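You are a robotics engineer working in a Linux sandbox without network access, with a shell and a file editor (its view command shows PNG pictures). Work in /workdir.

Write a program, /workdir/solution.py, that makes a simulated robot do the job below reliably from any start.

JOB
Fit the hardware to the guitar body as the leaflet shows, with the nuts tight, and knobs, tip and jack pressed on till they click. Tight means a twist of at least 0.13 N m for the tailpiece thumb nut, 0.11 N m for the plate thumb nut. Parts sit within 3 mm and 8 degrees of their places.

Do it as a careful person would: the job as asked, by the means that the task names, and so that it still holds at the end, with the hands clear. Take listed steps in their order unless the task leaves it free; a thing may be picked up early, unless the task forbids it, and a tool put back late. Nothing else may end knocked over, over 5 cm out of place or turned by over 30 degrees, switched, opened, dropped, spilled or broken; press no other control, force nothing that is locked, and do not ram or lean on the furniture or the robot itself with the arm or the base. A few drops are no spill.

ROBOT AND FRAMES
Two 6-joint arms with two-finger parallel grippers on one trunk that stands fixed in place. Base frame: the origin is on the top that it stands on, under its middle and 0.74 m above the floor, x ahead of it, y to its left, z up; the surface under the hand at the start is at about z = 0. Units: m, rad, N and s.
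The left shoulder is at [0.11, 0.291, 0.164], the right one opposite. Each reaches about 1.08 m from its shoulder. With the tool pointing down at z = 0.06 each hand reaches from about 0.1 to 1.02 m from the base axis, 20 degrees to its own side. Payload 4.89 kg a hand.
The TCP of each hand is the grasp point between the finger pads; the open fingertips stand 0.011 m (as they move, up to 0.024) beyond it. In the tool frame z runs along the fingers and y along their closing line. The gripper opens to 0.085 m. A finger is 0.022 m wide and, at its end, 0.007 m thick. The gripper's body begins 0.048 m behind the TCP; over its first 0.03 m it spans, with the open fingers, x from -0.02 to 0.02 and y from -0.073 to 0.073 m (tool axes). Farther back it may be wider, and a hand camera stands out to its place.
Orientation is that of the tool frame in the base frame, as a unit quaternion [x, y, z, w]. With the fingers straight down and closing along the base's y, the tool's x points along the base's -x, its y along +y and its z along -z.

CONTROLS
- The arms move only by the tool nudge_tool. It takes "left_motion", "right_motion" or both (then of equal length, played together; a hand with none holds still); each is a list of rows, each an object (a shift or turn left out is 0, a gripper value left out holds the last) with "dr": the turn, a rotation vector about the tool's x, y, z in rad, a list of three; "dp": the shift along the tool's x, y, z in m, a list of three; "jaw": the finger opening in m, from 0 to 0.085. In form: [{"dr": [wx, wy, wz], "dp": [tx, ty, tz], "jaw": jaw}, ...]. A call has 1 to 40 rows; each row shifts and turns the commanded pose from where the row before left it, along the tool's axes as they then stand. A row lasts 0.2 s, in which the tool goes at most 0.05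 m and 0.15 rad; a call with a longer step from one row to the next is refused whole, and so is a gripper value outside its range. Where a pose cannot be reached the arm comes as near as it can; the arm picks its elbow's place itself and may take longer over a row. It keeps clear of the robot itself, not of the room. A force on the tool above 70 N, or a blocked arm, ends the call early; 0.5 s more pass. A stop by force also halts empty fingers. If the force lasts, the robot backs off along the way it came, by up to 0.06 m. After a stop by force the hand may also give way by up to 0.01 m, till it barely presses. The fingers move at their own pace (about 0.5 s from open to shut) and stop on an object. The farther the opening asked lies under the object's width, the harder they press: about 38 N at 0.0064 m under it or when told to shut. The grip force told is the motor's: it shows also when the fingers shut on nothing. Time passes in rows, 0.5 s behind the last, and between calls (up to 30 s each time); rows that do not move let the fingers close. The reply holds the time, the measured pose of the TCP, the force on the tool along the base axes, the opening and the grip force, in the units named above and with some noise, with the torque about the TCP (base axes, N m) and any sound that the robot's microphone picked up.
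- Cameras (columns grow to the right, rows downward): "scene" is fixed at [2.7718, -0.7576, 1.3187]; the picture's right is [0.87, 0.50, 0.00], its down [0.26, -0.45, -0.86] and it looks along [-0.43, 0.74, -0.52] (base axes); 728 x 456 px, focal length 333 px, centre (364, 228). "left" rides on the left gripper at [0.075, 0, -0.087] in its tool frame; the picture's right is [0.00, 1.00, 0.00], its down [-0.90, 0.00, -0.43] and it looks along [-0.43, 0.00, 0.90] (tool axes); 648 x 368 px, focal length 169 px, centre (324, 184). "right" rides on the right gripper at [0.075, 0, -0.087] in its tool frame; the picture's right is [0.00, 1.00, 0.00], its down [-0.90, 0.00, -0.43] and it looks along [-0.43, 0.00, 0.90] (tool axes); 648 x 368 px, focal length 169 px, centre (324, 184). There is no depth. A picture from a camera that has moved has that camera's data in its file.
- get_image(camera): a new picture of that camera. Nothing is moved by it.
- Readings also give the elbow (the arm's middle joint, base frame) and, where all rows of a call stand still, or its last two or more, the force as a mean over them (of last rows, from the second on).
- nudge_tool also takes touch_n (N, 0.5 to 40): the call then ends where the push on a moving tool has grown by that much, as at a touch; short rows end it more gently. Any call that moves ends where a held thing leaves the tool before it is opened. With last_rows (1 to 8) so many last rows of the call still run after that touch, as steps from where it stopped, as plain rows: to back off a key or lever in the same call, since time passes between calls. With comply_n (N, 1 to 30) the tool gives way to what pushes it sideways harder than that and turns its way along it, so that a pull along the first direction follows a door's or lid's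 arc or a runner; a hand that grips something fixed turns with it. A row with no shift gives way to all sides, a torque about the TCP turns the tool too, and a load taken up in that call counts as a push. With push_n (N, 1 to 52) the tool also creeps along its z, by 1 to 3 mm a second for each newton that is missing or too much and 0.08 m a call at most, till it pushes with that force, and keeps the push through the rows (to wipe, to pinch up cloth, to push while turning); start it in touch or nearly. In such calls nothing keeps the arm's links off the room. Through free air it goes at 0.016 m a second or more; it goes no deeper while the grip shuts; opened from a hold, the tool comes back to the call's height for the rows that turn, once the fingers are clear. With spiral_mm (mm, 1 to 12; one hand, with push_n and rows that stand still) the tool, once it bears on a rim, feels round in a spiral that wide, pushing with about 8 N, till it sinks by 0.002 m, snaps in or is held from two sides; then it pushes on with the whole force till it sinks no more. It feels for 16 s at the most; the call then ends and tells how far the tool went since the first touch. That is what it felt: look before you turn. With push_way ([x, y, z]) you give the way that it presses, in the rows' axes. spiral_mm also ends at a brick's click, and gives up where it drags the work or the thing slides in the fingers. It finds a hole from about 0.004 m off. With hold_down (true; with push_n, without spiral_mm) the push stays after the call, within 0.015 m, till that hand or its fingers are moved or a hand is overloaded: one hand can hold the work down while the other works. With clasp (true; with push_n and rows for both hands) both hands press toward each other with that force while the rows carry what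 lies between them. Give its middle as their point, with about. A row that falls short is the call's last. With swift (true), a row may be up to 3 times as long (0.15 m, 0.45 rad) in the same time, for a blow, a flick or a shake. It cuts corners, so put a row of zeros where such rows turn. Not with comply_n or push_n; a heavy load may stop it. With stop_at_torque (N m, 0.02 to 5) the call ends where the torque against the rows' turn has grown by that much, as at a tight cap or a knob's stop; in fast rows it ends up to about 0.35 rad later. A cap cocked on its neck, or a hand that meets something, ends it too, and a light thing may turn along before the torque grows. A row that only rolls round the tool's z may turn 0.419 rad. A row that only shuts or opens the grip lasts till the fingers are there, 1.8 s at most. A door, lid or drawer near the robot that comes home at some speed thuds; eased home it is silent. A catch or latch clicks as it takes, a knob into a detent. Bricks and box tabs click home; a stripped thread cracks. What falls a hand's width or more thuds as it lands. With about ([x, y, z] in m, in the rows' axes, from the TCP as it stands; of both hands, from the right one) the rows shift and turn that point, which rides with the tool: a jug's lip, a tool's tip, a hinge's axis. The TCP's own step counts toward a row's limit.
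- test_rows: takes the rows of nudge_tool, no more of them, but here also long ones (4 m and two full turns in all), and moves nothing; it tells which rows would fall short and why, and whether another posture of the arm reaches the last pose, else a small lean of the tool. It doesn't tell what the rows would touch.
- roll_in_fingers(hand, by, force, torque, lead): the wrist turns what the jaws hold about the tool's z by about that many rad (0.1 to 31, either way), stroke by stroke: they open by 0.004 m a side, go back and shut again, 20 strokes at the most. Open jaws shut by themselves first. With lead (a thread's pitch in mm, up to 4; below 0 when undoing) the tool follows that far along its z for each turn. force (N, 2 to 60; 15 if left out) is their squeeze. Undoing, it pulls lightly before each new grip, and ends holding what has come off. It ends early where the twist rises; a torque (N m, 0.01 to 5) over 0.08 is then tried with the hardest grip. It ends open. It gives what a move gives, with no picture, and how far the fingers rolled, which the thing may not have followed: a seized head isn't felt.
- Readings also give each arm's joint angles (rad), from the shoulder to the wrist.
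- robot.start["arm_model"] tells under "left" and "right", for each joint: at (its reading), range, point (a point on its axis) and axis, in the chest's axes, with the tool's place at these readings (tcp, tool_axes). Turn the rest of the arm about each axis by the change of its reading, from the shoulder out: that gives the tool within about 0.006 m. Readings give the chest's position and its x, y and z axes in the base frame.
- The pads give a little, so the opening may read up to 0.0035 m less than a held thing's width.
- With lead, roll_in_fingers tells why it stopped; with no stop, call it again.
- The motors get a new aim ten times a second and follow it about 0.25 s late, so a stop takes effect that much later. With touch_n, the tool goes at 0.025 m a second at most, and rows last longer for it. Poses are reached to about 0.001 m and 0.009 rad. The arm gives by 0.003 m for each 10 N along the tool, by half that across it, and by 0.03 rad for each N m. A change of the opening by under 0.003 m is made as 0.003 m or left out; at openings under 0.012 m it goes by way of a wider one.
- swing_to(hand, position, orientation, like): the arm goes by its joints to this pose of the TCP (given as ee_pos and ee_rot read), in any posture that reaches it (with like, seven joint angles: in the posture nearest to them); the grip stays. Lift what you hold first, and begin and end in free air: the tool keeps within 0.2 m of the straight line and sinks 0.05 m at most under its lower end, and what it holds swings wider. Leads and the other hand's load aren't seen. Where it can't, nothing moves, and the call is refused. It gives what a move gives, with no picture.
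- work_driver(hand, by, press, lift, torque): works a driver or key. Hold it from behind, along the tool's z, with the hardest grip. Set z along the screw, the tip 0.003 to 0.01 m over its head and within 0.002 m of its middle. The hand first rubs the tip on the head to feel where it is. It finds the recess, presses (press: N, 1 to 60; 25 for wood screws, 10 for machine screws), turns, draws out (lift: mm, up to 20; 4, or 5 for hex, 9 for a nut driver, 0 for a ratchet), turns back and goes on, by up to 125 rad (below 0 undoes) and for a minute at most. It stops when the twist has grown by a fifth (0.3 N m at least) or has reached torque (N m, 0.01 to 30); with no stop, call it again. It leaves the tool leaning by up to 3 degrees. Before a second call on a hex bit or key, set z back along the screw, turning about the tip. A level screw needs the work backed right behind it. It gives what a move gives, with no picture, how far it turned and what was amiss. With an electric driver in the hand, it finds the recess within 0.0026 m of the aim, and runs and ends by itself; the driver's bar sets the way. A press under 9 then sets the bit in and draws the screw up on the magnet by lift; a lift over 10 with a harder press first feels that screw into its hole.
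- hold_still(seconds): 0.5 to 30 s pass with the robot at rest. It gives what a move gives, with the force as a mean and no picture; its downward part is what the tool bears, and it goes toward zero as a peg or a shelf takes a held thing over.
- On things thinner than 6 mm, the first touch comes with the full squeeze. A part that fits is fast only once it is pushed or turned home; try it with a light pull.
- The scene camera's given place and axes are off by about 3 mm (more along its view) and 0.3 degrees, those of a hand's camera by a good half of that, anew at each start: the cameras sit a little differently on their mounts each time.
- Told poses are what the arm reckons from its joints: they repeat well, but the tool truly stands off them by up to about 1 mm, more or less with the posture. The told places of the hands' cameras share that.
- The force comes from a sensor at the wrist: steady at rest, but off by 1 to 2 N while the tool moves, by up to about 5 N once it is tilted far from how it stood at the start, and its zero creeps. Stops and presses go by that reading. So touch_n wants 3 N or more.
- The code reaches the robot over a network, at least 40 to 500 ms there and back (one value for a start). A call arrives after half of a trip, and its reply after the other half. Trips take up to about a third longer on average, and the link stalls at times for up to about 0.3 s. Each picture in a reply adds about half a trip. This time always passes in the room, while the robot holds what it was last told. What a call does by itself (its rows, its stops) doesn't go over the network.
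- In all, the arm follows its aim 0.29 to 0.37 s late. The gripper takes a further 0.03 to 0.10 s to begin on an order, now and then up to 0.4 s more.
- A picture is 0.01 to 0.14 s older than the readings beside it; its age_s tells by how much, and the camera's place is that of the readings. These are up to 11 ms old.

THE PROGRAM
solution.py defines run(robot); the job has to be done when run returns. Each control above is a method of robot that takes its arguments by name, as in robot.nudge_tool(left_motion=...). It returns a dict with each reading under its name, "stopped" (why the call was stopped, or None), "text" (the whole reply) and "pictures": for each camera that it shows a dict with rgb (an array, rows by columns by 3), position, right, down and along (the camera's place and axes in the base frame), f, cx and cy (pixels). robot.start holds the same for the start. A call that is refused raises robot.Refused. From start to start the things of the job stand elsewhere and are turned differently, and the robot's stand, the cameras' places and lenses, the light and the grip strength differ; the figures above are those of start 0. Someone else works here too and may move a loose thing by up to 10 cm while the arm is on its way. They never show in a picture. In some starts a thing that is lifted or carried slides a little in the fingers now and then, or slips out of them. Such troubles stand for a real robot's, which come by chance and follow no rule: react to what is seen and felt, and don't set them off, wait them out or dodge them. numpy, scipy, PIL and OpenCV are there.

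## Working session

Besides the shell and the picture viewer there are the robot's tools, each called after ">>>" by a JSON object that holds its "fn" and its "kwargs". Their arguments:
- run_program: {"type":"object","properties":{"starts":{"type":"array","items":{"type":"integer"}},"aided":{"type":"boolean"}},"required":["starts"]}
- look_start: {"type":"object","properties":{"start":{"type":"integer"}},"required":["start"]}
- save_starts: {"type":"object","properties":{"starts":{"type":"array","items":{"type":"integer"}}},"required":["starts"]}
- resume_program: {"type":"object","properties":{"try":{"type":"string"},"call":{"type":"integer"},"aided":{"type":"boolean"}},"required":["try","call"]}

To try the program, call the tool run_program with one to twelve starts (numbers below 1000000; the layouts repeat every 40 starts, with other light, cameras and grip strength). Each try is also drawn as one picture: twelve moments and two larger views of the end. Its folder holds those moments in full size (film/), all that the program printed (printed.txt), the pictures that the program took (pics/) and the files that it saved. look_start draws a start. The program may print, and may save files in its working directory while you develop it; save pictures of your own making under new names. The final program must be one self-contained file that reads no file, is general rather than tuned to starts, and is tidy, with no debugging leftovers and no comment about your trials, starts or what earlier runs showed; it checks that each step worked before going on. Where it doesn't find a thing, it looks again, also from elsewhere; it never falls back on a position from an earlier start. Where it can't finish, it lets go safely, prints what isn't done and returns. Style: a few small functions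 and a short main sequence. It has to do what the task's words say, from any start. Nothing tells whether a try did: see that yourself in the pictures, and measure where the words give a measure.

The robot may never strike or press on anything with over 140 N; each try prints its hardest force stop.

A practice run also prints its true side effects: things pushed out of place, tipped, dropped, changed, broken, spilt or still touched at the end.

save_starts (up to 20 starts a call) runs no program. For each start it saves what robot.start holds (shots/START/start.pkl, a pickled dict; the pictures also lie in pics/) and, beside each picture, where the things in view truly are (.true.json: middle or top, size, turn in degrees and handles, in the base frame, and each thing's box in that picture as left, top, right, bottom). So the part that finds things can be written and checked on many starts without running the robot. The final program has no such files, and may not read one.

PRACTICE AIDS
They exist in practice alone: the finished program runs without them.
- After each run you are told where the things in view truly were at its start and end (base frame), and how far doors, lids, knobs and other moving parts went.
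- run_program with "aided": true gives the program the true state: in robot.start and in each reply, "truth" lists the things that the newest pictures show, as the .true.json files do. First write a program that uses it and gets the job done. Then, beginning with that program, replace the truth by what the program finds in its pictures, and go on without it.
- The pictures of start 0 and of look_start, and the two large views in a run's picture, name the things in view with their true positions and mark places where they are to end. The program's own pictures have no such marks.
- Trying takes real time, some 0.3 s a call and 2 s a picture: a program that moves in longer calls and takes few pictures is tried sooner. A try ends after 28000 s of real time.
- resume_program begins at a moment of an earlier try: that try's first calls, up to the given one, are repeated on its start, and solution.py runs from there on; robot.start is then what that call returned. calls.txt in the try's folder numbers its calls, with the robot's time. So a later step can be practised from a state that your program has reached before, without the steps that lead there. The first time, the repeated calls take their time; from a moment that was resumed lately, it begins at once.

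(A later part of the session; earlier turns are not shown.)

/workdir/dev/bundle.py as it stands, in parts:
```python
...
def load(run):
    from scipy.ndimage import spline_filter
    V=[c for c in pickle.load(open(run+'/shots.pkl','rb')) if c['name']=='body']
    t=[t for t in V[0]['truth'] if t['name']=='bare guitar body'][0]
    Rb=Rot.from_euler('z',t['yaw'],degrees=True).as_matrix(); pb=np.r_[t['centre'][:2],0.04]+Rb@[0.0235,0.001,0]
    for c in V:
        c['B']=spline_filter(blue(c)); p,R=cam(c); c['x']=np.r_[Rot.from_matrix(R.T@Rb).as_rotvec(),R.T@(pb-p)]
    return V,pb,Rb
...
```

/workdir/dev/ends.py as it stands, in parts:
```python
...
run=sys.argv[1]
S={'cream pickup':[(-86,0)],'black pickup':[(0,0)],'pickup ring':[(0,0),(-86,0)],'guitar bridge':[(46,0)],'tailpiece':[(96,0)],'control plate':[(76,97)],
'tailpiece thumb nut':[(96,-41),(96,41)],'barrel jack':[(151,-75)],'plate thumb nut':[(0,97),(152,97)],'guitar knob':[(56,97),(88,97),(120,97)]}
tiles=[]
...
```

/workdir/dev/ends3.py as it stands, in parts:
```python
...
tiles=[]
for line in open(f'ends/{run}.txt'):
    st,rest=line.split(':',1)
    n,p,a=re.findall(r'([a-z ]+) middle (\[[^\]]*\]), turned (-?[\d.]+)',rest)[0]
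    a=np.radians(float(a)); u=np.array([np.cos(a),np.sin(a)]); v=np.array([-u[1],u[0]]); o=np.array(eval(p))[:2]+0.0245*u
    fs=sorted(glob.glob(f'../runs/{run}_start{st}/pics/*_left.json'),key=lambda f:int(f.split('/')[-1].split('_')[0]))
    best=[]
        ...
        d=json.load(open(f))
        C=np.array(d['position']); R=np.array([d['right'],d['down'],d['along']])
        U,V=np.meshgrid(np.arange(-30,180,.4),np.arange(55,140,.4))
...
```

View /workdir/pics/end0.png

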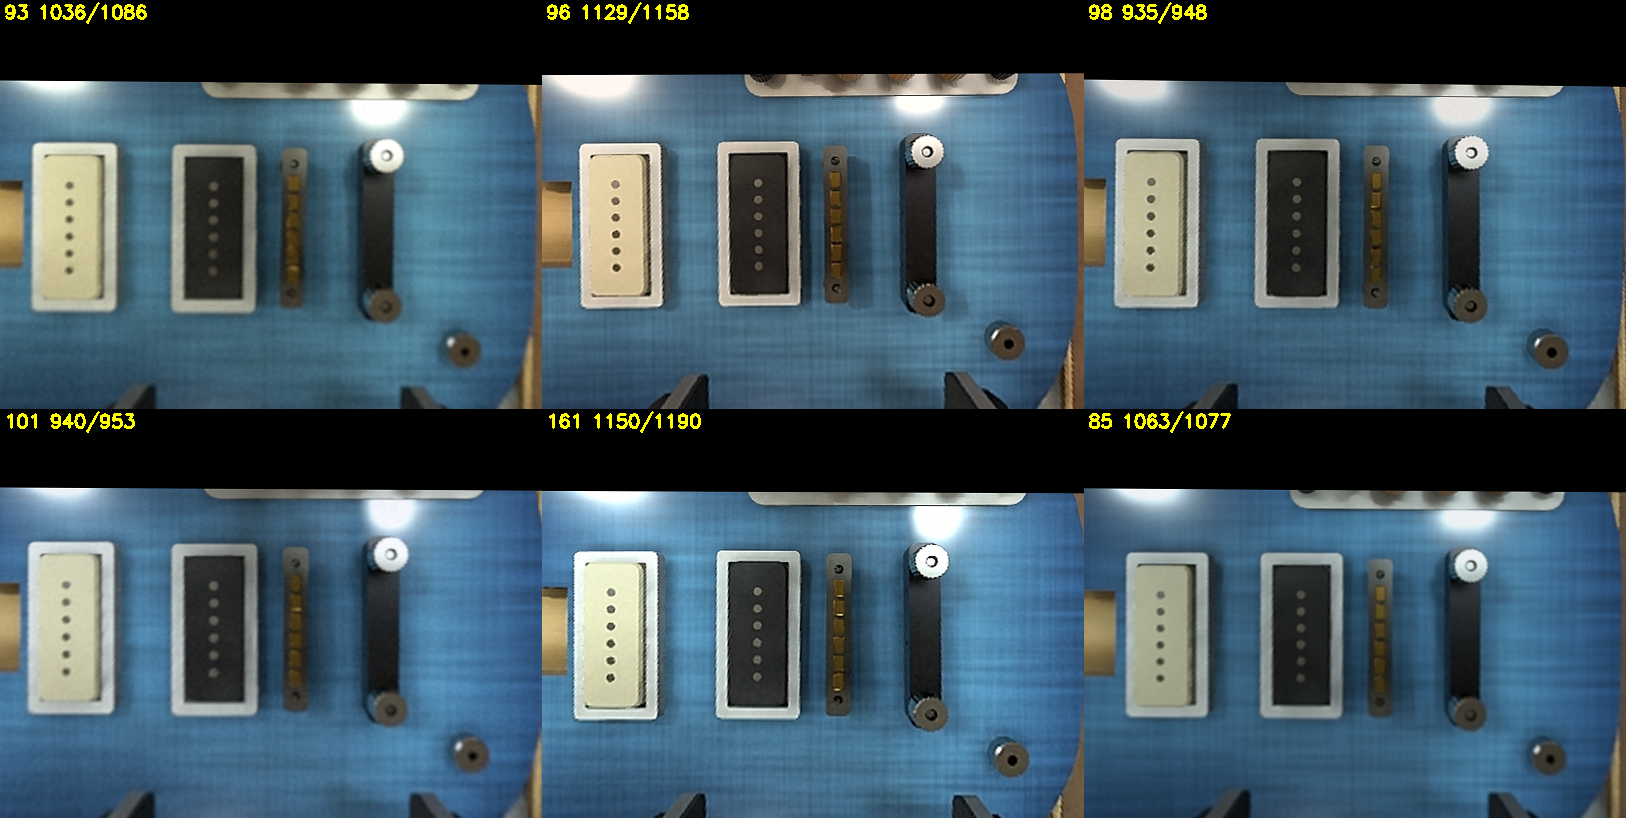

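View /workdir/pics/end1.png

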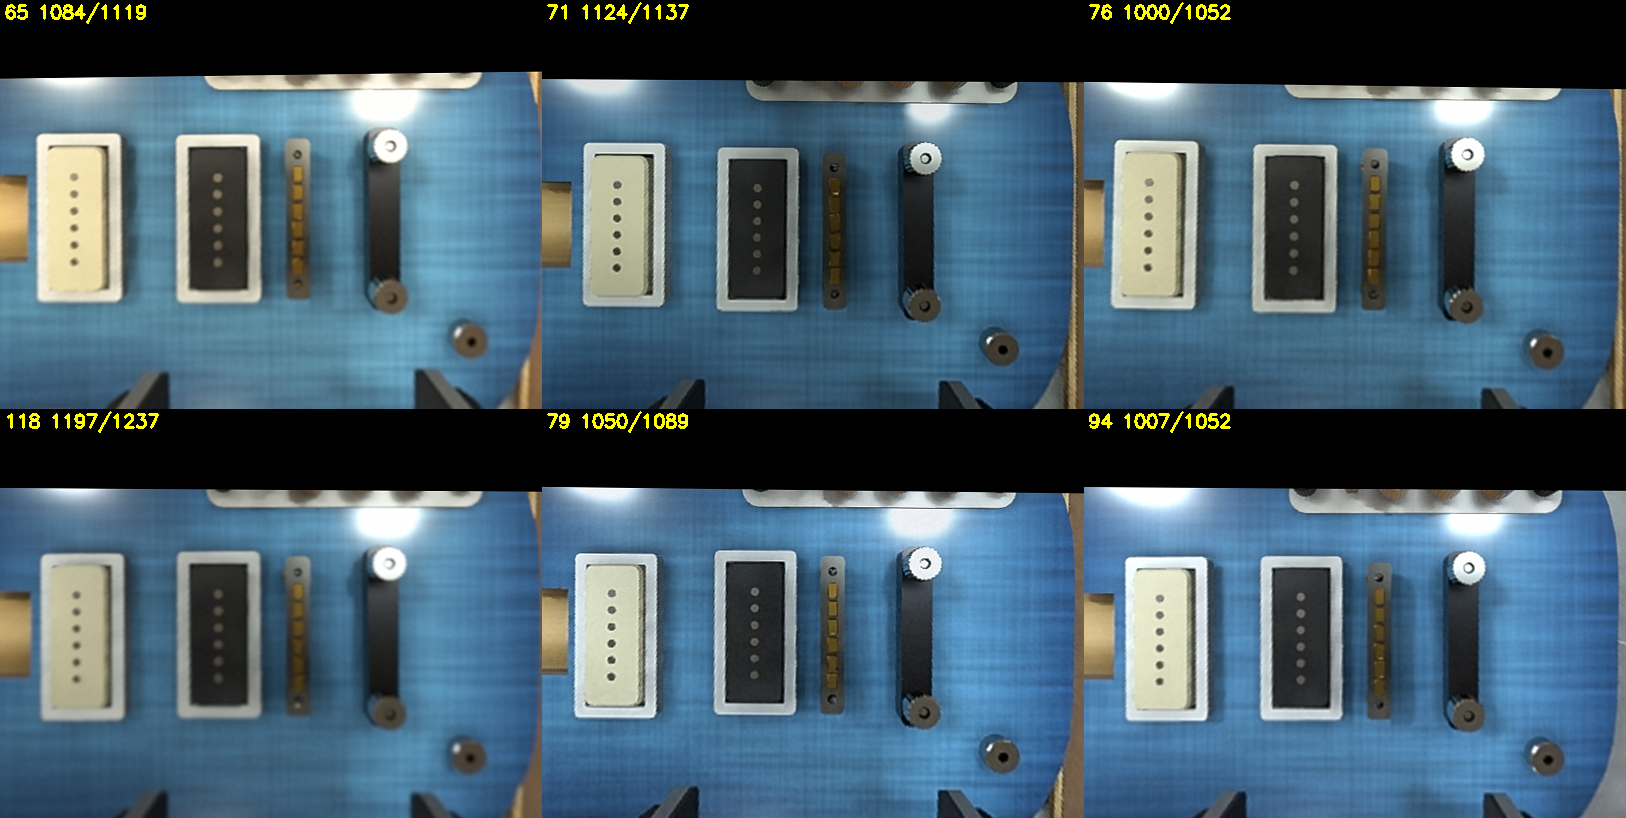

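View /workdir/pics/end2.png

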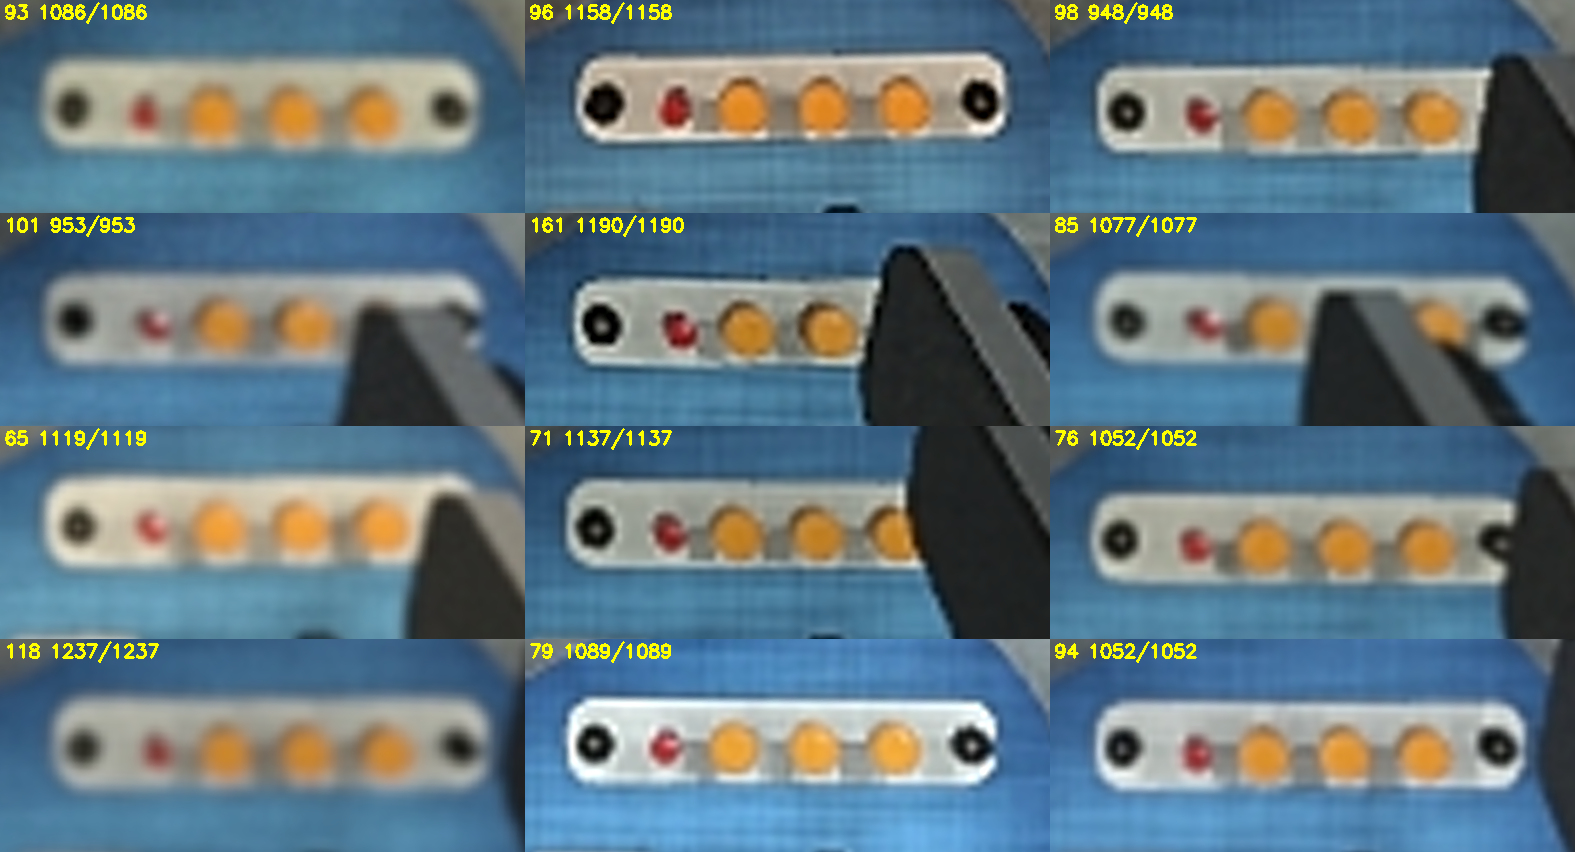

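```bash
cd /workdir/dev && cat > ends4.py <<'EOF'
import re,json,glob,numpy as np,cv2
S={'bare guitar body':[(-24.5,0)],'cream pickup':[(-86,0)],'black pickup':[(0,0)],'pickup ring':[(0,0),(-86,0)],'guitar bridge':[(46,0)],'tailpiece':[(96,0)],'control plate':[(76,97)],
'tailpiece thumb nut':[(96,-41),(96,41)],'barrel jack':[(151,-75)],'plate thumb nut':[(0,97),(152,97)],'guitar knob':[(56,97),(88,97),(120,97)]}
FIX=('bare guitar body','tailpiece thumb nut','barrel jack','plate thumb nut','guitar knob','control plate')
res={};frames={}
for run in('036','038'):
  for line in open(f'ends/{run}.txt'):
    st,rest=line.split(':',1)
    th=[(n.strip(),np.array(eval(p))*1e3,float(a)) for n,p,a in re.findall(r'([a-z ]+) middle (\[[^\]]*\]), turned (-?[\d.]+)',rest)]
    r=np.exp(1j*np.radians(th[0][2])); o=complex(*th[0][1][:2])+24.5*r
    pr=[(n,complex(*p[:2]),min((complex(*s) for s in S[n]),key=lambda s:abs(o+r*s-complex(*p[:2])))) for n,p,a in th]
    P=np.array([p for n,p,s in pr if n in FIX]);Q=np.array([s for n,p,s in pr if n in FIX])
    r=((P-P.mean())*(Q-Q.mean()).conj()).sum(); r/=abs(r); o=P.mean()-r*Q.mean(); frames[run,st]=o,r
    e=[((p-o)/r-s,n,s) for n,p,s in pr]
    for d,n,s in e: res.setdefault((n,s),[]).append(d)
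    w=max(e,key=lambda t:abs(t[0])); print(st,'%.1f mm'%abs(w[0]),w[1],end=' | ')
print()
for k,v in res.items(): print(k,len(v),np.round(np.mean(v),1),'max %.1f'%max(map(abs,v)))
tiles=[]
for run,st in [('038',s) for s in('98','101','161','85','65','71')]+[('036',s) for s in ('75','77','88')]:
    o,r=frames[run,st]
    fs=sorted(glob.glob(f'../runs/{run}_start{st}/pics/*_left.json'),key=lambda f:int(f.split('/')[-1].split('_')[0]))
    row=[]
    for f in fs[-16:]:
        d=json.load(open(f)); C=np.array(d['position']); R=np.array([d['right'],d['down'],d['along']])
        U,V=np.meshgrid(np.arange(70,175,.6),np.arange(55,125,.6)); W=(o+r*(U+1j*V))/1e3
        c=(np.dstack([W.real,W.imag,np.full(U.shape,.047)])-C)@R.T; x=d['cx']+d['f']*c[...,0]/c[...,2]-.5; y=d['cy']+d['f']*c[...,1]/c[...,2]-.5
        ok=((c[...,2]>0)&(x>0)&(x<648)&(y>0)&(y<368)).mean()
        if ok>.35:
            im=cv2.remap(cv2.imread(f[:-4]+'png'),x.astype('f4'),y.astype('f4'),cv2.INTER_CUBIC)[::-1].copy()
            cv2.putText(im,st+' '+f.split('/')[-1][:-10],(2,112),0,.45,(0,255,255),1); row.append(im)
    row=row[-9:]; tiles.append(np.hstack([row[0]*0]*(9-len(row))+row))
cv2.imwrite('../pics/m.png',np.vstack(tiles))
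EOF
python3 ends4.py
```

```text
66 2.1 mm pickup ring | 67 1.5 mm pickup ring | 68 1.9 mm pickup ring | 69 2.8 mm pickup ring | 75 3.0 mm pickup ring | 77 2.1 mm pickup ring | 122 1.3 mm cream pickup | 83 2.7 mm pickup ring | 84 1.5 mm pickup ring | 86 2.1 mm pickup ring | 88 2.1 mm pickup ring | 91 1.1 mm black pickup | 93 1.6 mm pickup ring | 96 1.8 mm pickup ring | 98 2.2 mm pickup ring | 101 1.7 mm pickup ring | 161 2.3 mm pickup ring | 85 2.2 mm pickup ring | 65 1.4 mm pickup ring | 71 2.1 mm pickup ring | 76 2.5 mm pickup ring | 118 2.1 mm pickup ring | 79 1.9 mm pickup ring | 94 1.8 mm pickup ring | 
('bare guitar body', (-24.5+0j)) 24 (-0.4-0.2j) max 1.1
('cream pickup', (-86+0j)) 24 (0.1-0.3j) max 1.8
('pickup ring', 0j) 24 (-1.5-0.5j) max 3.0
('black pickup', 0j) 24 (-0.6-0.4j) max 1.6
('pickup ring', (-86+0j)) 24 (0.1-0.3j) max 2.8
('guitar bridge', (46+0j)) 24 (-0.2+0j) max 1.5
('tailpiece', (96+0j)) 24 (-0.1-0.1j) max 1.4
('control plate', (76+97j)) 24 (0.1+0.1j) max 1.0
('tailpiece thumb nut', (96-41j)) 24 0j max 0.8
('tailpiece thumb nut', (96+41j)) 23 (0.1+0j) max 0.7
('barrel jack', (151-75j)) 21 (0.1+0j) max 0.8
('plate thumb nut', (152+97j)) 8 (-0+0j) max 0.7
('guitar knob', (88+97j)) 23 (0.1-0j) max 0.7
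('guitar knob', (56+97j)) 24 (0.1+0.1j) max 1.0
('guitar knob', (120+97j)) 21 -0j max 0.8
('plate thumb nut', 97j) 3 (-0-0.4j) max 0.7
```

View /workdir/pics/m.png

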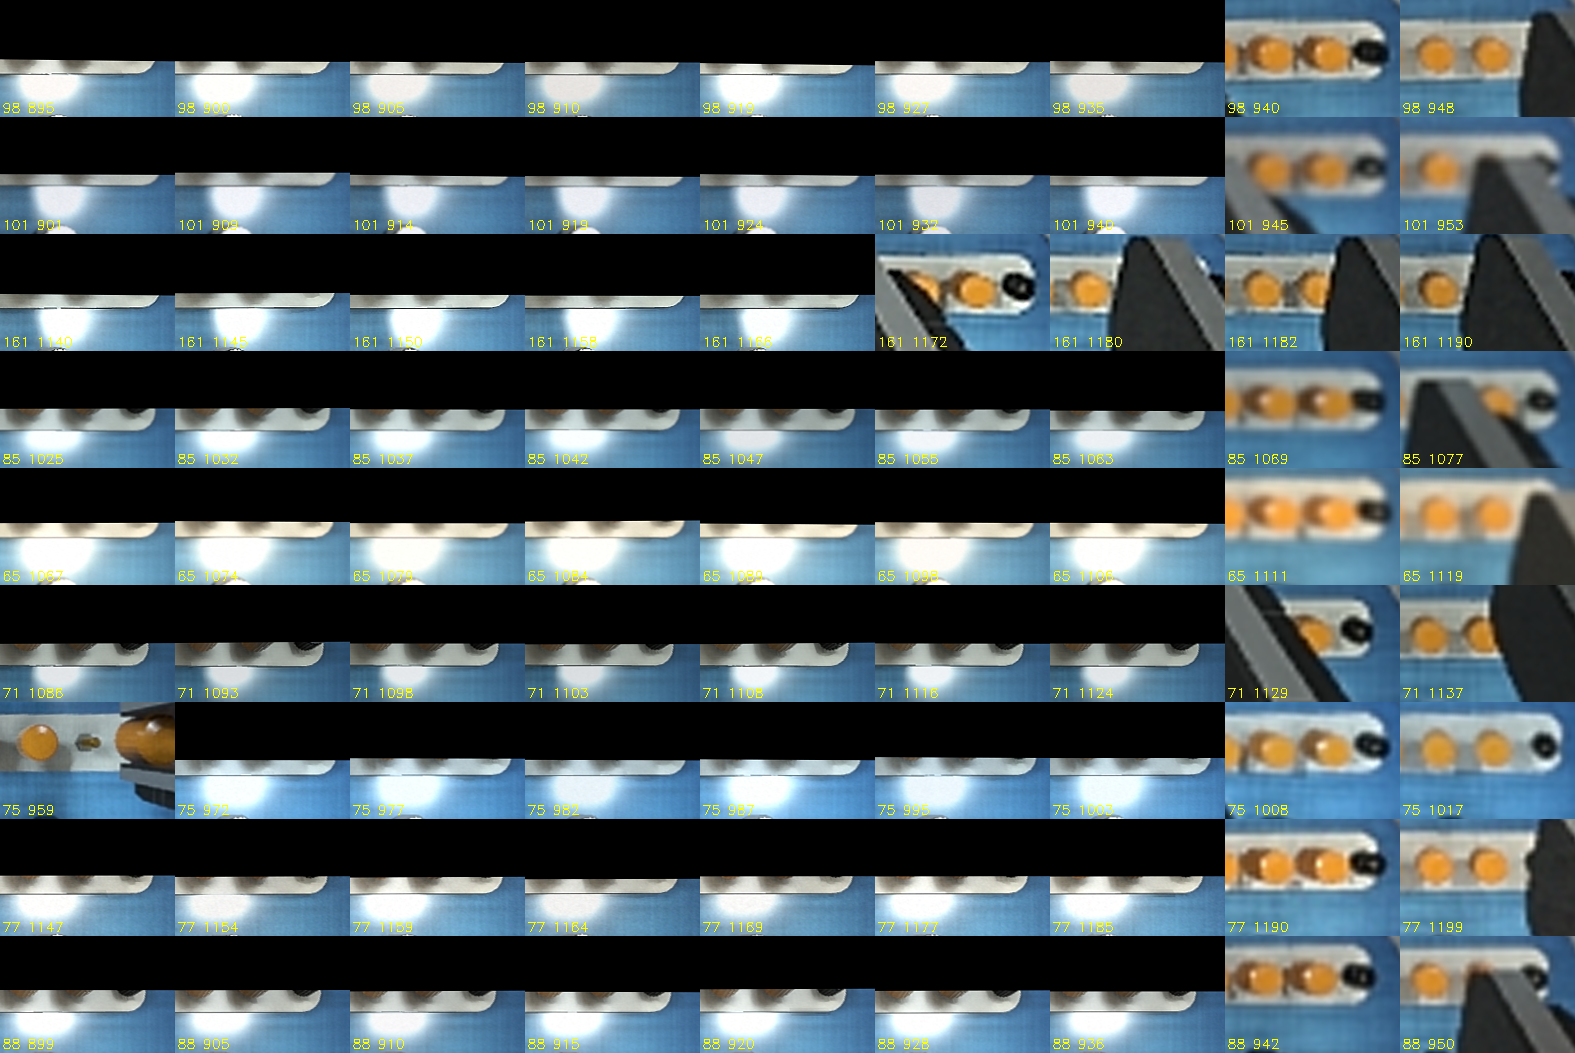

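```bash
cd /workdir; cat src/a_core.py | sed -n 1,260p; head -c 600 shots/0/pics/*left.true.json 2>/dev/null | head -30
```

```text
"""Fits the hardware to the guitar body, in the order of the leaflet.

The left hand fits everything. The right hand fetches what is out of its reach and lays it on the body. Parts are found
with the hand cameras, turned upright if need be, and felt on their seats before the next one is taken.
"""
import warnings
from contextlib import suppress
from itertools import product

import cv2
import numpy as np
from numpy.lib.stride_tricks import sliding_window_view
from scipy.interpolate import CubicSpline
from scipy.spatial.transform import Rotation

MM = 0.001
X, Y, Z = np.eye(3)
DOWN = np.diag([-1.0, 1.0, -1.0])
RANDOM = np.random.default_rng(0)
warnings.simplefilter('ignore', RuntimeWarning)     # places outside a picture read as NaN


class Trouble(Exception):
    """A step did not work. place tells where and how a part was left, if that is known."""

    def __init__(self, text, place=None):
        super().__init__(text)
        self.place = place


# ---------------------------------------------------------------- geometry

def rot(vector):
    return Rotation.from_rotvec(vector).as_matrix()


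def rotvec(matrix):
    return Rotation.from_matrix(matrix).as_rotvec()


def wrap(angle):
    return (angle + np.pi) % (2 * np.pi) - np.pi


def both_ways(yaw):
    """A direction and its opposite, the one that points more ahead first."""
    return sorted(wrap(yaw + np.array([0, np.pi])), key=abs)


def unit(vectors):
    return vectors / np.linalg.norm(vectors, axis=-1, keepdims=True)


def twist_and_lean(matrix):
    """Splits a rotation into a turn about the vertical and the lean that follows it."""
    quat = Rotation.from_matrix(matrix).as_quat()
    twist = wrap(2 * np.arctan2(quat[2], quat[3]))
    return twist, rotvec(matrix @ rot(-twist * Z))


class Pose:
    def __init__(self, p=(0, 0, 0), R=np.eye(3)):
        self.p, self.R = np.array(p, float), np.array(R, float)

    def __matmul__(self, other):
        if isinstance(other, Pose):
            return Pose(self @ other.p, self.R @ other.R)
        return np.asarray(other) @ self.R.T + self.p

    def __add__(self, shift):
        return Pose(self.p + shift, self.R)

    def inv(self):
        return Pose(-self.p @ self.R, self.R.T)

    def at_height(self, z):
        return Pose([*self.p[:2], z], self.R)

    @property
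    def yaw(self):
        return np.arctan2(self.R[1, 0], self.R[0, 0])


def level(p, yaw=0.0):
    return Pose(p, rot(yaw * Z))


def pointing_down(p, yaw=0.0):
    """A tool pose; the fingers close across the direction yaw, and the camera is behind."""
    return Pose(p, rot(yaw * Z) @ DOWN)


class Outline:
    """Edge points and the ways along the edge; the outside is on the right hand, seen from above."""

    def __init__(self, points, ways):
        self.points, self.ways = np.reshape(points, (-1, 3)), np.reshape(ways, (-1, 3))

    def __add__(self, other):
        return Outline(np.vstack([self.points, other.points]), np.vstack([self.ways, other.ways]))

    def __neg__(self):
        return Outline(self.points, -self.ways)

    def moved(self, pose):
        return Outline(pose @ self.points, self.ways @ pose.R.T)

    def cast(self, eye):
        here = cast(self.points, eye)
        return Outline(here, unit(cast(self.points + MM * self.ways, eye) - here + 1e-12))


def cast(points, eye):
    """Points as an eye sees them on the plane z = 0."""
    return eye + (points - eye) * eye[2] / (eye[2] - points[:, 2:])


def mm(*values):
    return np.array(values) * MM


def along(corners, spacing):
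    """Evenly spaced points on the lines from corner to corner."""
    steps = np.diff(corners, axis=0)
    ends = np.cumsum([0, *np.linalg.norm(steps, axis=1)])
    count = max(2, round(ends[-1] / spacing))
    lengths = (np.arange(count) + 0.5) * ends[-1] / count
    line = np.searchsorted(ends, lengths) - 1
    return Outline(corners[line] + (lengths - ends[line])[:, None] * unit(steps[line]), unit(steps[line]))


def rounded(length, width, radius, z=0, x=0, y=0):
    """The corners of a rounded rectangle, or of a circle, from measures in mm."""
    angles = (np.arange(32) + 0.5) * np.pi / 16
    arc = np.column_stack([np.cos(angles), np.sin(angles), np.zeros(32)])
    return (radius * arc + np.sign(arc) * [length / 2 - radius, width / 2 - radius, 0] + [x, y, z]) * MM


def around(corners, spacing):
    return along(np.vstack([corners, corners[:1]]), spacing)


def silhouette(pieces, eye, spacing):
    """The outline that convex pieces show to an eye."""
    ahead = unit(np.vstack(pieces).mean(axis=0) - eye)
    across = unit(np.cross(ahead, np.eye(3)[abs(ahead).argmin()]))

    def flat(points):
        local = (points - eye) @ np.column_stack([across, np.cross(across, ahead), ahead])
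        return (local[:, :2] / local[:, 2:]).astype(np.float32)

    hulls = [piece[cv2.convexHull(flat(piece), returnPoints=False).ravel()] for piece in pieces]
    outlines = []
    for hull in hulls:
        edge = around(hull, spacing)
        shown = np.ones(len(edge.points), bool)
        for other in (flat(other) for other in hulls if other is not hull):
            way, to = unit(np.roll(other, -1, axis=0) - other), flat(edge.points)[:, None] - other
            shown &= (way[:, 0] * to[..., 1] - way[:, 1] * to[..., 0]).min(axis=1) < 0.3 * MM / np.linalg.norm(eye)
        outlines.append(Outline(edge.points[shown], edge.ways[shown]))
    return sum(outlines[1:], outlines[0])


# ---------------------------------------------------------------- pictures

CLEAR_ROWS = 196    # the fingers show below this row of a hand camera


class View:
    """A picture of a hand camera, corrected for the camera's mount and colour cast.

    colours holds, as logarithms, the brightness against the bench top, the redness and the yellowness.
    """

    def __init__(self, picture, mount, balance, zero=0.0):
        self.rgb = picture['rgb'][:CLEAR_ROWS] * np.float32(balance)
        logs = cv2.GaussianBlur(np.log((self.rgb + 10) / 138), (0, 0), 0.5)
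        self.colours = logs @ np.float32([[1 / 3, 1, 0], [1 / 3, -1, 1], [1 / 3, 0, -1]])
        axes = np.column_stack([picture['right'], picture['down'], picture['along']])
        self.camera = Pose(picture['position'] - zero * Z, rot(rotvec(axes))) @ mount
        self.f, self.centre = picture['f'], np.array([picture['cx'], picture['cy']]) - 0.5

    def pixels(self, points, camera=None):
        local = (camera or self.camera).inv() @ points
        return self.centre + self.f * local[..., :2] / np.maximum(local[..., 2:], MM)

    def plan(self, image, points):
        """The image's values at an array of points."""
        pixels = self.pixels(points)
        return read(image, pixels if pixels.ndim == 3 else pixels[None]).reshape(*pixels.shape[:-1], -1)


def read(image, pixels):
    """The image's values at a 2-D array of pixels; NaN outside of it."""
    values = cv2.remap(image, pixels.astype(np.float32), None, cv2.INTER_LINEAR, borderValue=[np.nan] * 4)
    return values.reshape(*pixels.shape[:2], -1)


def blueness(view):
    return view.rgb[..., 2] - view.rgb[..., 0]


def brightness(view):
    return 60 * np.log(view.rgb.mean(axis=2) + 10)


def grid(centre, half_x, half_y, cell):
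    xs, ys = (np.arange(-round(h / cell), round(h / cell) + 1) * cell for h in (half_x, half_y))
    return np.stack(np.meshgrid(xs, ys, [0.0], indexing='ij'), -1)[:, :, 0] + centre


def edge_field(image, contrast):
    """Edges as complex numbers of size up to 1. The angle is the way in which a grey image falls, or twice the
    direction across an edge in a colour image."""
    down, right = np.gradient(image, axis=(0, 1))
    slope = np.nan_to_num(down + 1j * right).astype(np.complex64)
    power = (abs(slope) ** 2).sum(axis=2) + contrast ** 2
    return -slope[..., 0] / np.sqrt(power) if image.shape[2] == 1 else (slope ** 2).sum(axis=2) / power


def stamp(field, points, cell, margin):
    """For each point, the field's values at that offset from each cell that lies within the field's margin."""
    offsets = np.clip(np.round(points[:, :2] / cell).astype(int), -margin, margin) + margin
    return sliding_window_view(field, np.subtract(field.shape, 2 * margin))[offsets[:, 0], offsets[:, 1]]


def outward(outline):
    return (outline.ways[:, 1] - 1j * outline.ways[:, 0]).astype(np.complex64)


def sides(outline, yaw):
    """Four rows that tell which of the points face ahead, left, back and right."""
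    return np.round((np.angle(outward(outline)) - yaw) / (np.pi / 2)) % 4 == np.arange(4)[:, None]


def find_edges(view, image, outline, camera, reach, contrast):
    """Where, within reach pixels of each point, the image falls most steeply outwards (changes most, if in colour)."""
    at = view.pixels(outline.points, camera)
    way = unit(view.pixels(outline.points + MM * outline.ways, camera) - at + 1e-9) @ [[0, 1], [-1, 0]]
    steps = np.arange(-reach - 1, reach + 1.01, 0.25)
    profile = read(image, at[:, None] + steps[:, None] * way[:, None])
    fall = profile[:, :-8] - profile[:, 8:]
    fall = np.nan_to_num(fall[..., 0] if fall.shape[2] == 1 else np.linalg.norm(fall, axis=2))
    peak = fall.argmax(axis=1)
    top = fall.max(axis=1)
    weight = np.maximum(fall - 0.6 * top[:, None], 0) * (abs(np.arange(fall.shape[1]) - peak[:, None]) <= 5)
    offset = weight @ steps[4:-4] / (weight.sum(axis=1) + 1e-9)
    seen = np.isfinite(profile).all(axis=(1, 2))
    found = seen & (top > contrast) & (peak > 0) & (peak < fall.shape[1] - 1)
    return seen, found, at + offset[:, None] * way, way


def match(views, channel, shape, pose, play, reaches, contrast, mount_play=(0,) * 6):
    """Moves a pose (and the camera's mount) till a shape lies on the edges in the views.

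    shape gives the outline for an eye's place in its frame; play tells how far each of x, y, z and the turns
    about its own axes may be off. Blur makes a thing look a little fatter or thinner, which is allowed for.
    Returns the pose, the share of the outline that was met on all sides, and the change to the mount.
    """
    play = np.concatenate([play, mount_play, [0.2]])
{"time_s": 0.0, "things": [{"name": "bare guitar body", "centre": [0.562, 0.27, 0.034], "size": [0.454, 0.332, 0.069], "yaw": 90.0, "tilt": 0, "foot_top_z": [0.0, 0.069], "box": [207, 139, 359, 246]}, {"name": "cream pickup", "centre": [0.733, -0.029, 0.023], "size": [0.035, 0.086, 0.028], "yaw": 180.0, "tilt": 0, "foot_top_z": [0.009, 0.037], "box": [178, 236, 211, 250]}, {"name": "pickup ring", "centre": [0.535, -0.037, 0.013], "size": [0.05, 0.101, 0.008], "yaw": 179.0, "tilt": 0, "foot_top_z": [0.009, 0.017], "box": [149, 180, 192, 197]}, {"name": "black pickup", "centre": [0.623, -0.038, 
```

```bash
cd /workdir && sed -n 1,140p src/c_body.py | cut -c1-150
```

```text
# ---------------------------------------------------------------- the guitar body and the leaflet

# Body frame: on the top face in the middle of the bridge pickup's cavity, x towards the tail.
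BODY_TOP = 0.0435
BODY_RIM = np.array([
    (-191.8, -32.7), (-201.6, -48.0), (-230.0, -82.7), (-251.4, -107.9), (-250.9, -120.6), (-238.7, -130.7),
    (-217.5, -134.1), (-169.5, -129.4), (-128.3, -122.0), (-104.7, -121.9), (-75.0, -124.9), (-17.5, -141.1),
    (16.5, -152.7), (50.8, -164.1), (77.9, -166.0), (110.8, -162.3), (144.5, -149.5), (167.3, -129.9),
    (176.8, -118.2), (185.6, -105.8), (194.4, -86.7), (200.4, -63.2), (202.3, -42.2), (202.5, -12.2),
    (202.8, 20.8), (196.5, 83.3), (171.9, 127.8), (137.4, 156.2), (111.5, 163.6), (69.6, 164.5), (43.3, 158.5),
    (1.6, 141.8), (-20.7, 126.6), (-43.3, 119.3), (-64.3, 119.2), (-82.0, 122.1), (-107.6, 130.8),
    (-137.0, 126.8), (-149.8, 114.3), (-153.2, 90.6), (-154.7, 72.6), (-155.5, 57.7), (-158.5, 36.7)]) * MM
NECK_POCKET = mm((-153, 27.9, 0), (-124.3, 27.9, 0), (-124.3, -27.9, 0), (-178, -27.9, 0))
CAVITIES = {'cream pickup': rounded(36.1, 87, 0.1, x=-86), 'black pickup': rounded(36.1, 87, 0.1),
            'control plate': rounded(115.5, 24.5, 0.1, x=76.1, y=96.9),
            'barrel jack': rounded(13.6, 13.6, 6.8, x=151.1, y=-75.2)}
CAVITY_FLOOR = BODY_TOP - 0.0156
POSTS = [(46, -37, 21), (46, 37, 21), (96, -41, 25), (96, 41, 25), (0, 97, 11), (152, 97, 11)]
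SHAFTS = [(u, 97, 18) for u in (29, 56, 88, 120)]


def body_outline(fitted):
    """The edges of the blue top face that the fitted parts leave bare."""
    lengths = np.cumsum([0, *np.linalg.norm(np.diff(BODY_RIM, axis=0), axis=1)])
    curve = CubicSpline(lengths, np.column_stack([BODY_RIM, np.zeros(len(BODY_RIM))]))
    stations = np.arange(0, lengths[-1], 10 * MM)
    filled = [seat.part.name for seat in fitted]
    return sum((-around(corners, 6 * MM) for name, corners in CAVITIES.items() if name not in filled),
               Outline(curve(stations), unit(curve(stations, 1))) + along(NECK_POCKET, 7 * MM))


def body_relief(fitted):
    """The height of the body with the fitted parts, for each square millimetre of its frame."""
    shapes = [(BODY_RIM, BODY_TOP)] + [(corners, CAVITY_FLOOR) for corners in (NECK_POCKET, *CAVITIES.values())]
    solids = [seat.home @ piece for seat in fitted for piece in seat.part.pieces]
    solids += [rounded(6, 6, 3, z, u, v) for u, v, z in POSTS + SHAFTS * any(seat.part is PLATE for seat in fitted)]
    shapes += sorted(((cv2.convexHull(np.float32(solid[:, :2]))[:, 0], BODY_TOP + solid[:, 2].max()) for solid in solids),
                     key=lambda shape: shape[1])
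    relief = np.zeros((600, 600))
    for corners, height in shapes:
        cv2.fillPoly(relief, [np.int32(np.round(corners[:, 1::-1] / MM + 300))], height)
    return relief


SLIDE = (0.02, 0.02, 0, 0, 0, 0.1)      # the play of a thing that lies flat at a known height


def spot_body(view, outline):
    """The body's pose from a picture that shows most of it, or None."""
    cell, margin = 4 * MM, 70
    places = grid([0.58, 0.25, BODY_TOP], 0.2 + margin * cell, 0.3 + margin * cell, cell)
    field = edge_field(view.plan(cv2.GaussianBlur(blueness(view), (0, 0), 1.5), places), 4)
    best, pose = -np.inf, None
    for yaw in np.radians(np.arange(0, 360, 3)):
        turned = outline.moved(level(np.zeros(3), yaw))
        scores = np.tensordot(outward(turned).conj(), stamp(field, turned.points, cell, margin), 1).real
        if scores.max() > best:
            best, pose = scores.max(), level(places[margin:-margin, margin:-margin].reshape(-1, 3)[scores.argmax()], yaw)
    pose, share, _ = match([view], blueness, lambda eye: outline, pose, SLIDE, (5, 3, 2), 10)
    return pose if share > 0.5 else None


def white_balance(view):
    """The gains that make the bench top, the greyest thing in a view from high up, mid grey."""
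    samples = view.plan(view.rgb, grid([0.55, view.camera.p[1], 0], 0.22, 0.5, 0.01)).reshape(-1, 3) + 1
    samples = samples[np.isfinite(samples[:, 0])]
    grey = np.ones(3)
    for _ in range(3):
        tint = np.log(samples / grey).std(axis=1)
        grey = np.median(samples[tint <= np.percentile(tint, 35)], axis=0)
    return 128 / grey


# Leaflet frame: on the bench under the middle of the top edge, x towards the reader.
LEAFLET_LEAN, LEAFLET_HALF, LEAFLET_LENGTH = np.radians(29.5), 0.213, 0.303
LEAFLET_FACE = Pose([0, 0, 0.264], rot((np.pi / 2 - LEAFLET_LEAN) * Y))     # x down the sheet, z out of it
LEAFLET_PROP = Pose([0.036, 0, 0.2], rot(np.radians(112) * Y))


def spot_leaflet(view):
    """The leaflet's pose, or None: a bright top edge over a dark title, on a sheet full of print."""
    light = brightness(view)
    ink = np.minimum(cv2.morphologyEx(light, cv2.MORPH_BLACKHAT, np.ones((9, 9))) / 30, 1)
    glint = np.minimum(cv2.morphologyEx(light, cv2.MORPH_TOPHAT, np.ones((5, 5))) / 15, 1)
    ink, glint = cv2.GaussianBlur(ink, (0, 0), 1.5), cv2.GaussianBlur(glint, (0, 0), 0.8)
    across, title = np.linspace(-0.2, 0.2, 21), np.linspace(-0.195, 0.158, 21)
    cues = [(glint, 0, across, 1), (ink, 0, across, -1), (ink, -0.01, across, -1), (ink, 0.016, title, 1),
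            (ink, 0.026, title, 1), (ink, 0.02, [-0.195, -0.185, 0.148, 0.158], 0.5),
            (ink, 0.02, [-0.212, -0.209, 0.172, 0.18, 0.19, 0.2], -0.7),
            (glint, 0, [-0.208, -0.2, 0.2, 0.208], 0.3), (glint, 0, [-0.23, -0.222, 0.222, 0.23], -0.3)]

    def score(places, yaw):
        total = 0
        for image, down, sideways, weight in cues:
            points = level(np.zeros(3), yaw) @ LEAFLET_FACE @ np.array([[down, y, 0] for y in sideways])
            total += weight * np.nan_to_num(view.plan(image, places.reshape(-1, 1, 3) + points)).mean(axis=(1, 2))
        return total

    pose = level([0.22, 0.17, 0])
    for places, yaws in ((grid(0, 0.15, 0.33, 4 * MM)[:, ::2], np.arange(-24, 25, 1.5)),
                         (grid(0, 0.012, 0.08, 1.5 * MM)[:, ::2], np.arange(-2.5, 2.6, 0.5))):
        places, yaws = places + pose.p, pose.yaw + np.radians(yaws)
        scores = np.array([score(places, yaw) for yaw in yaws])
        turn, place = np.unravel_index(scores.argmax(), scores.shape)
        pose = level(places.reshape(-1, 3)[place], yaws[turn])
    return pose if scores.max() > 0.9 else None


def gap_to_leaflet(balls, leaflet):
    """The least gap between some balls and the sheet or the prop behind it."""
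    centres, radii = balls
    gaps = []
    for face, length, half in ((LEAFLET_FACE, LEAFLET_LENGTH, LEAFLET_HALF), (LEAFLET_PROP, 0.215, 0.115)):
        local = (leaflet @ face).inv() @ centres
        gaps.append(np.linalg.norm(local - np.clip(local, [0, -half, -4 * MM], [length, half, 0]), axis=1) - radii)
    return np.min(gaps)
```

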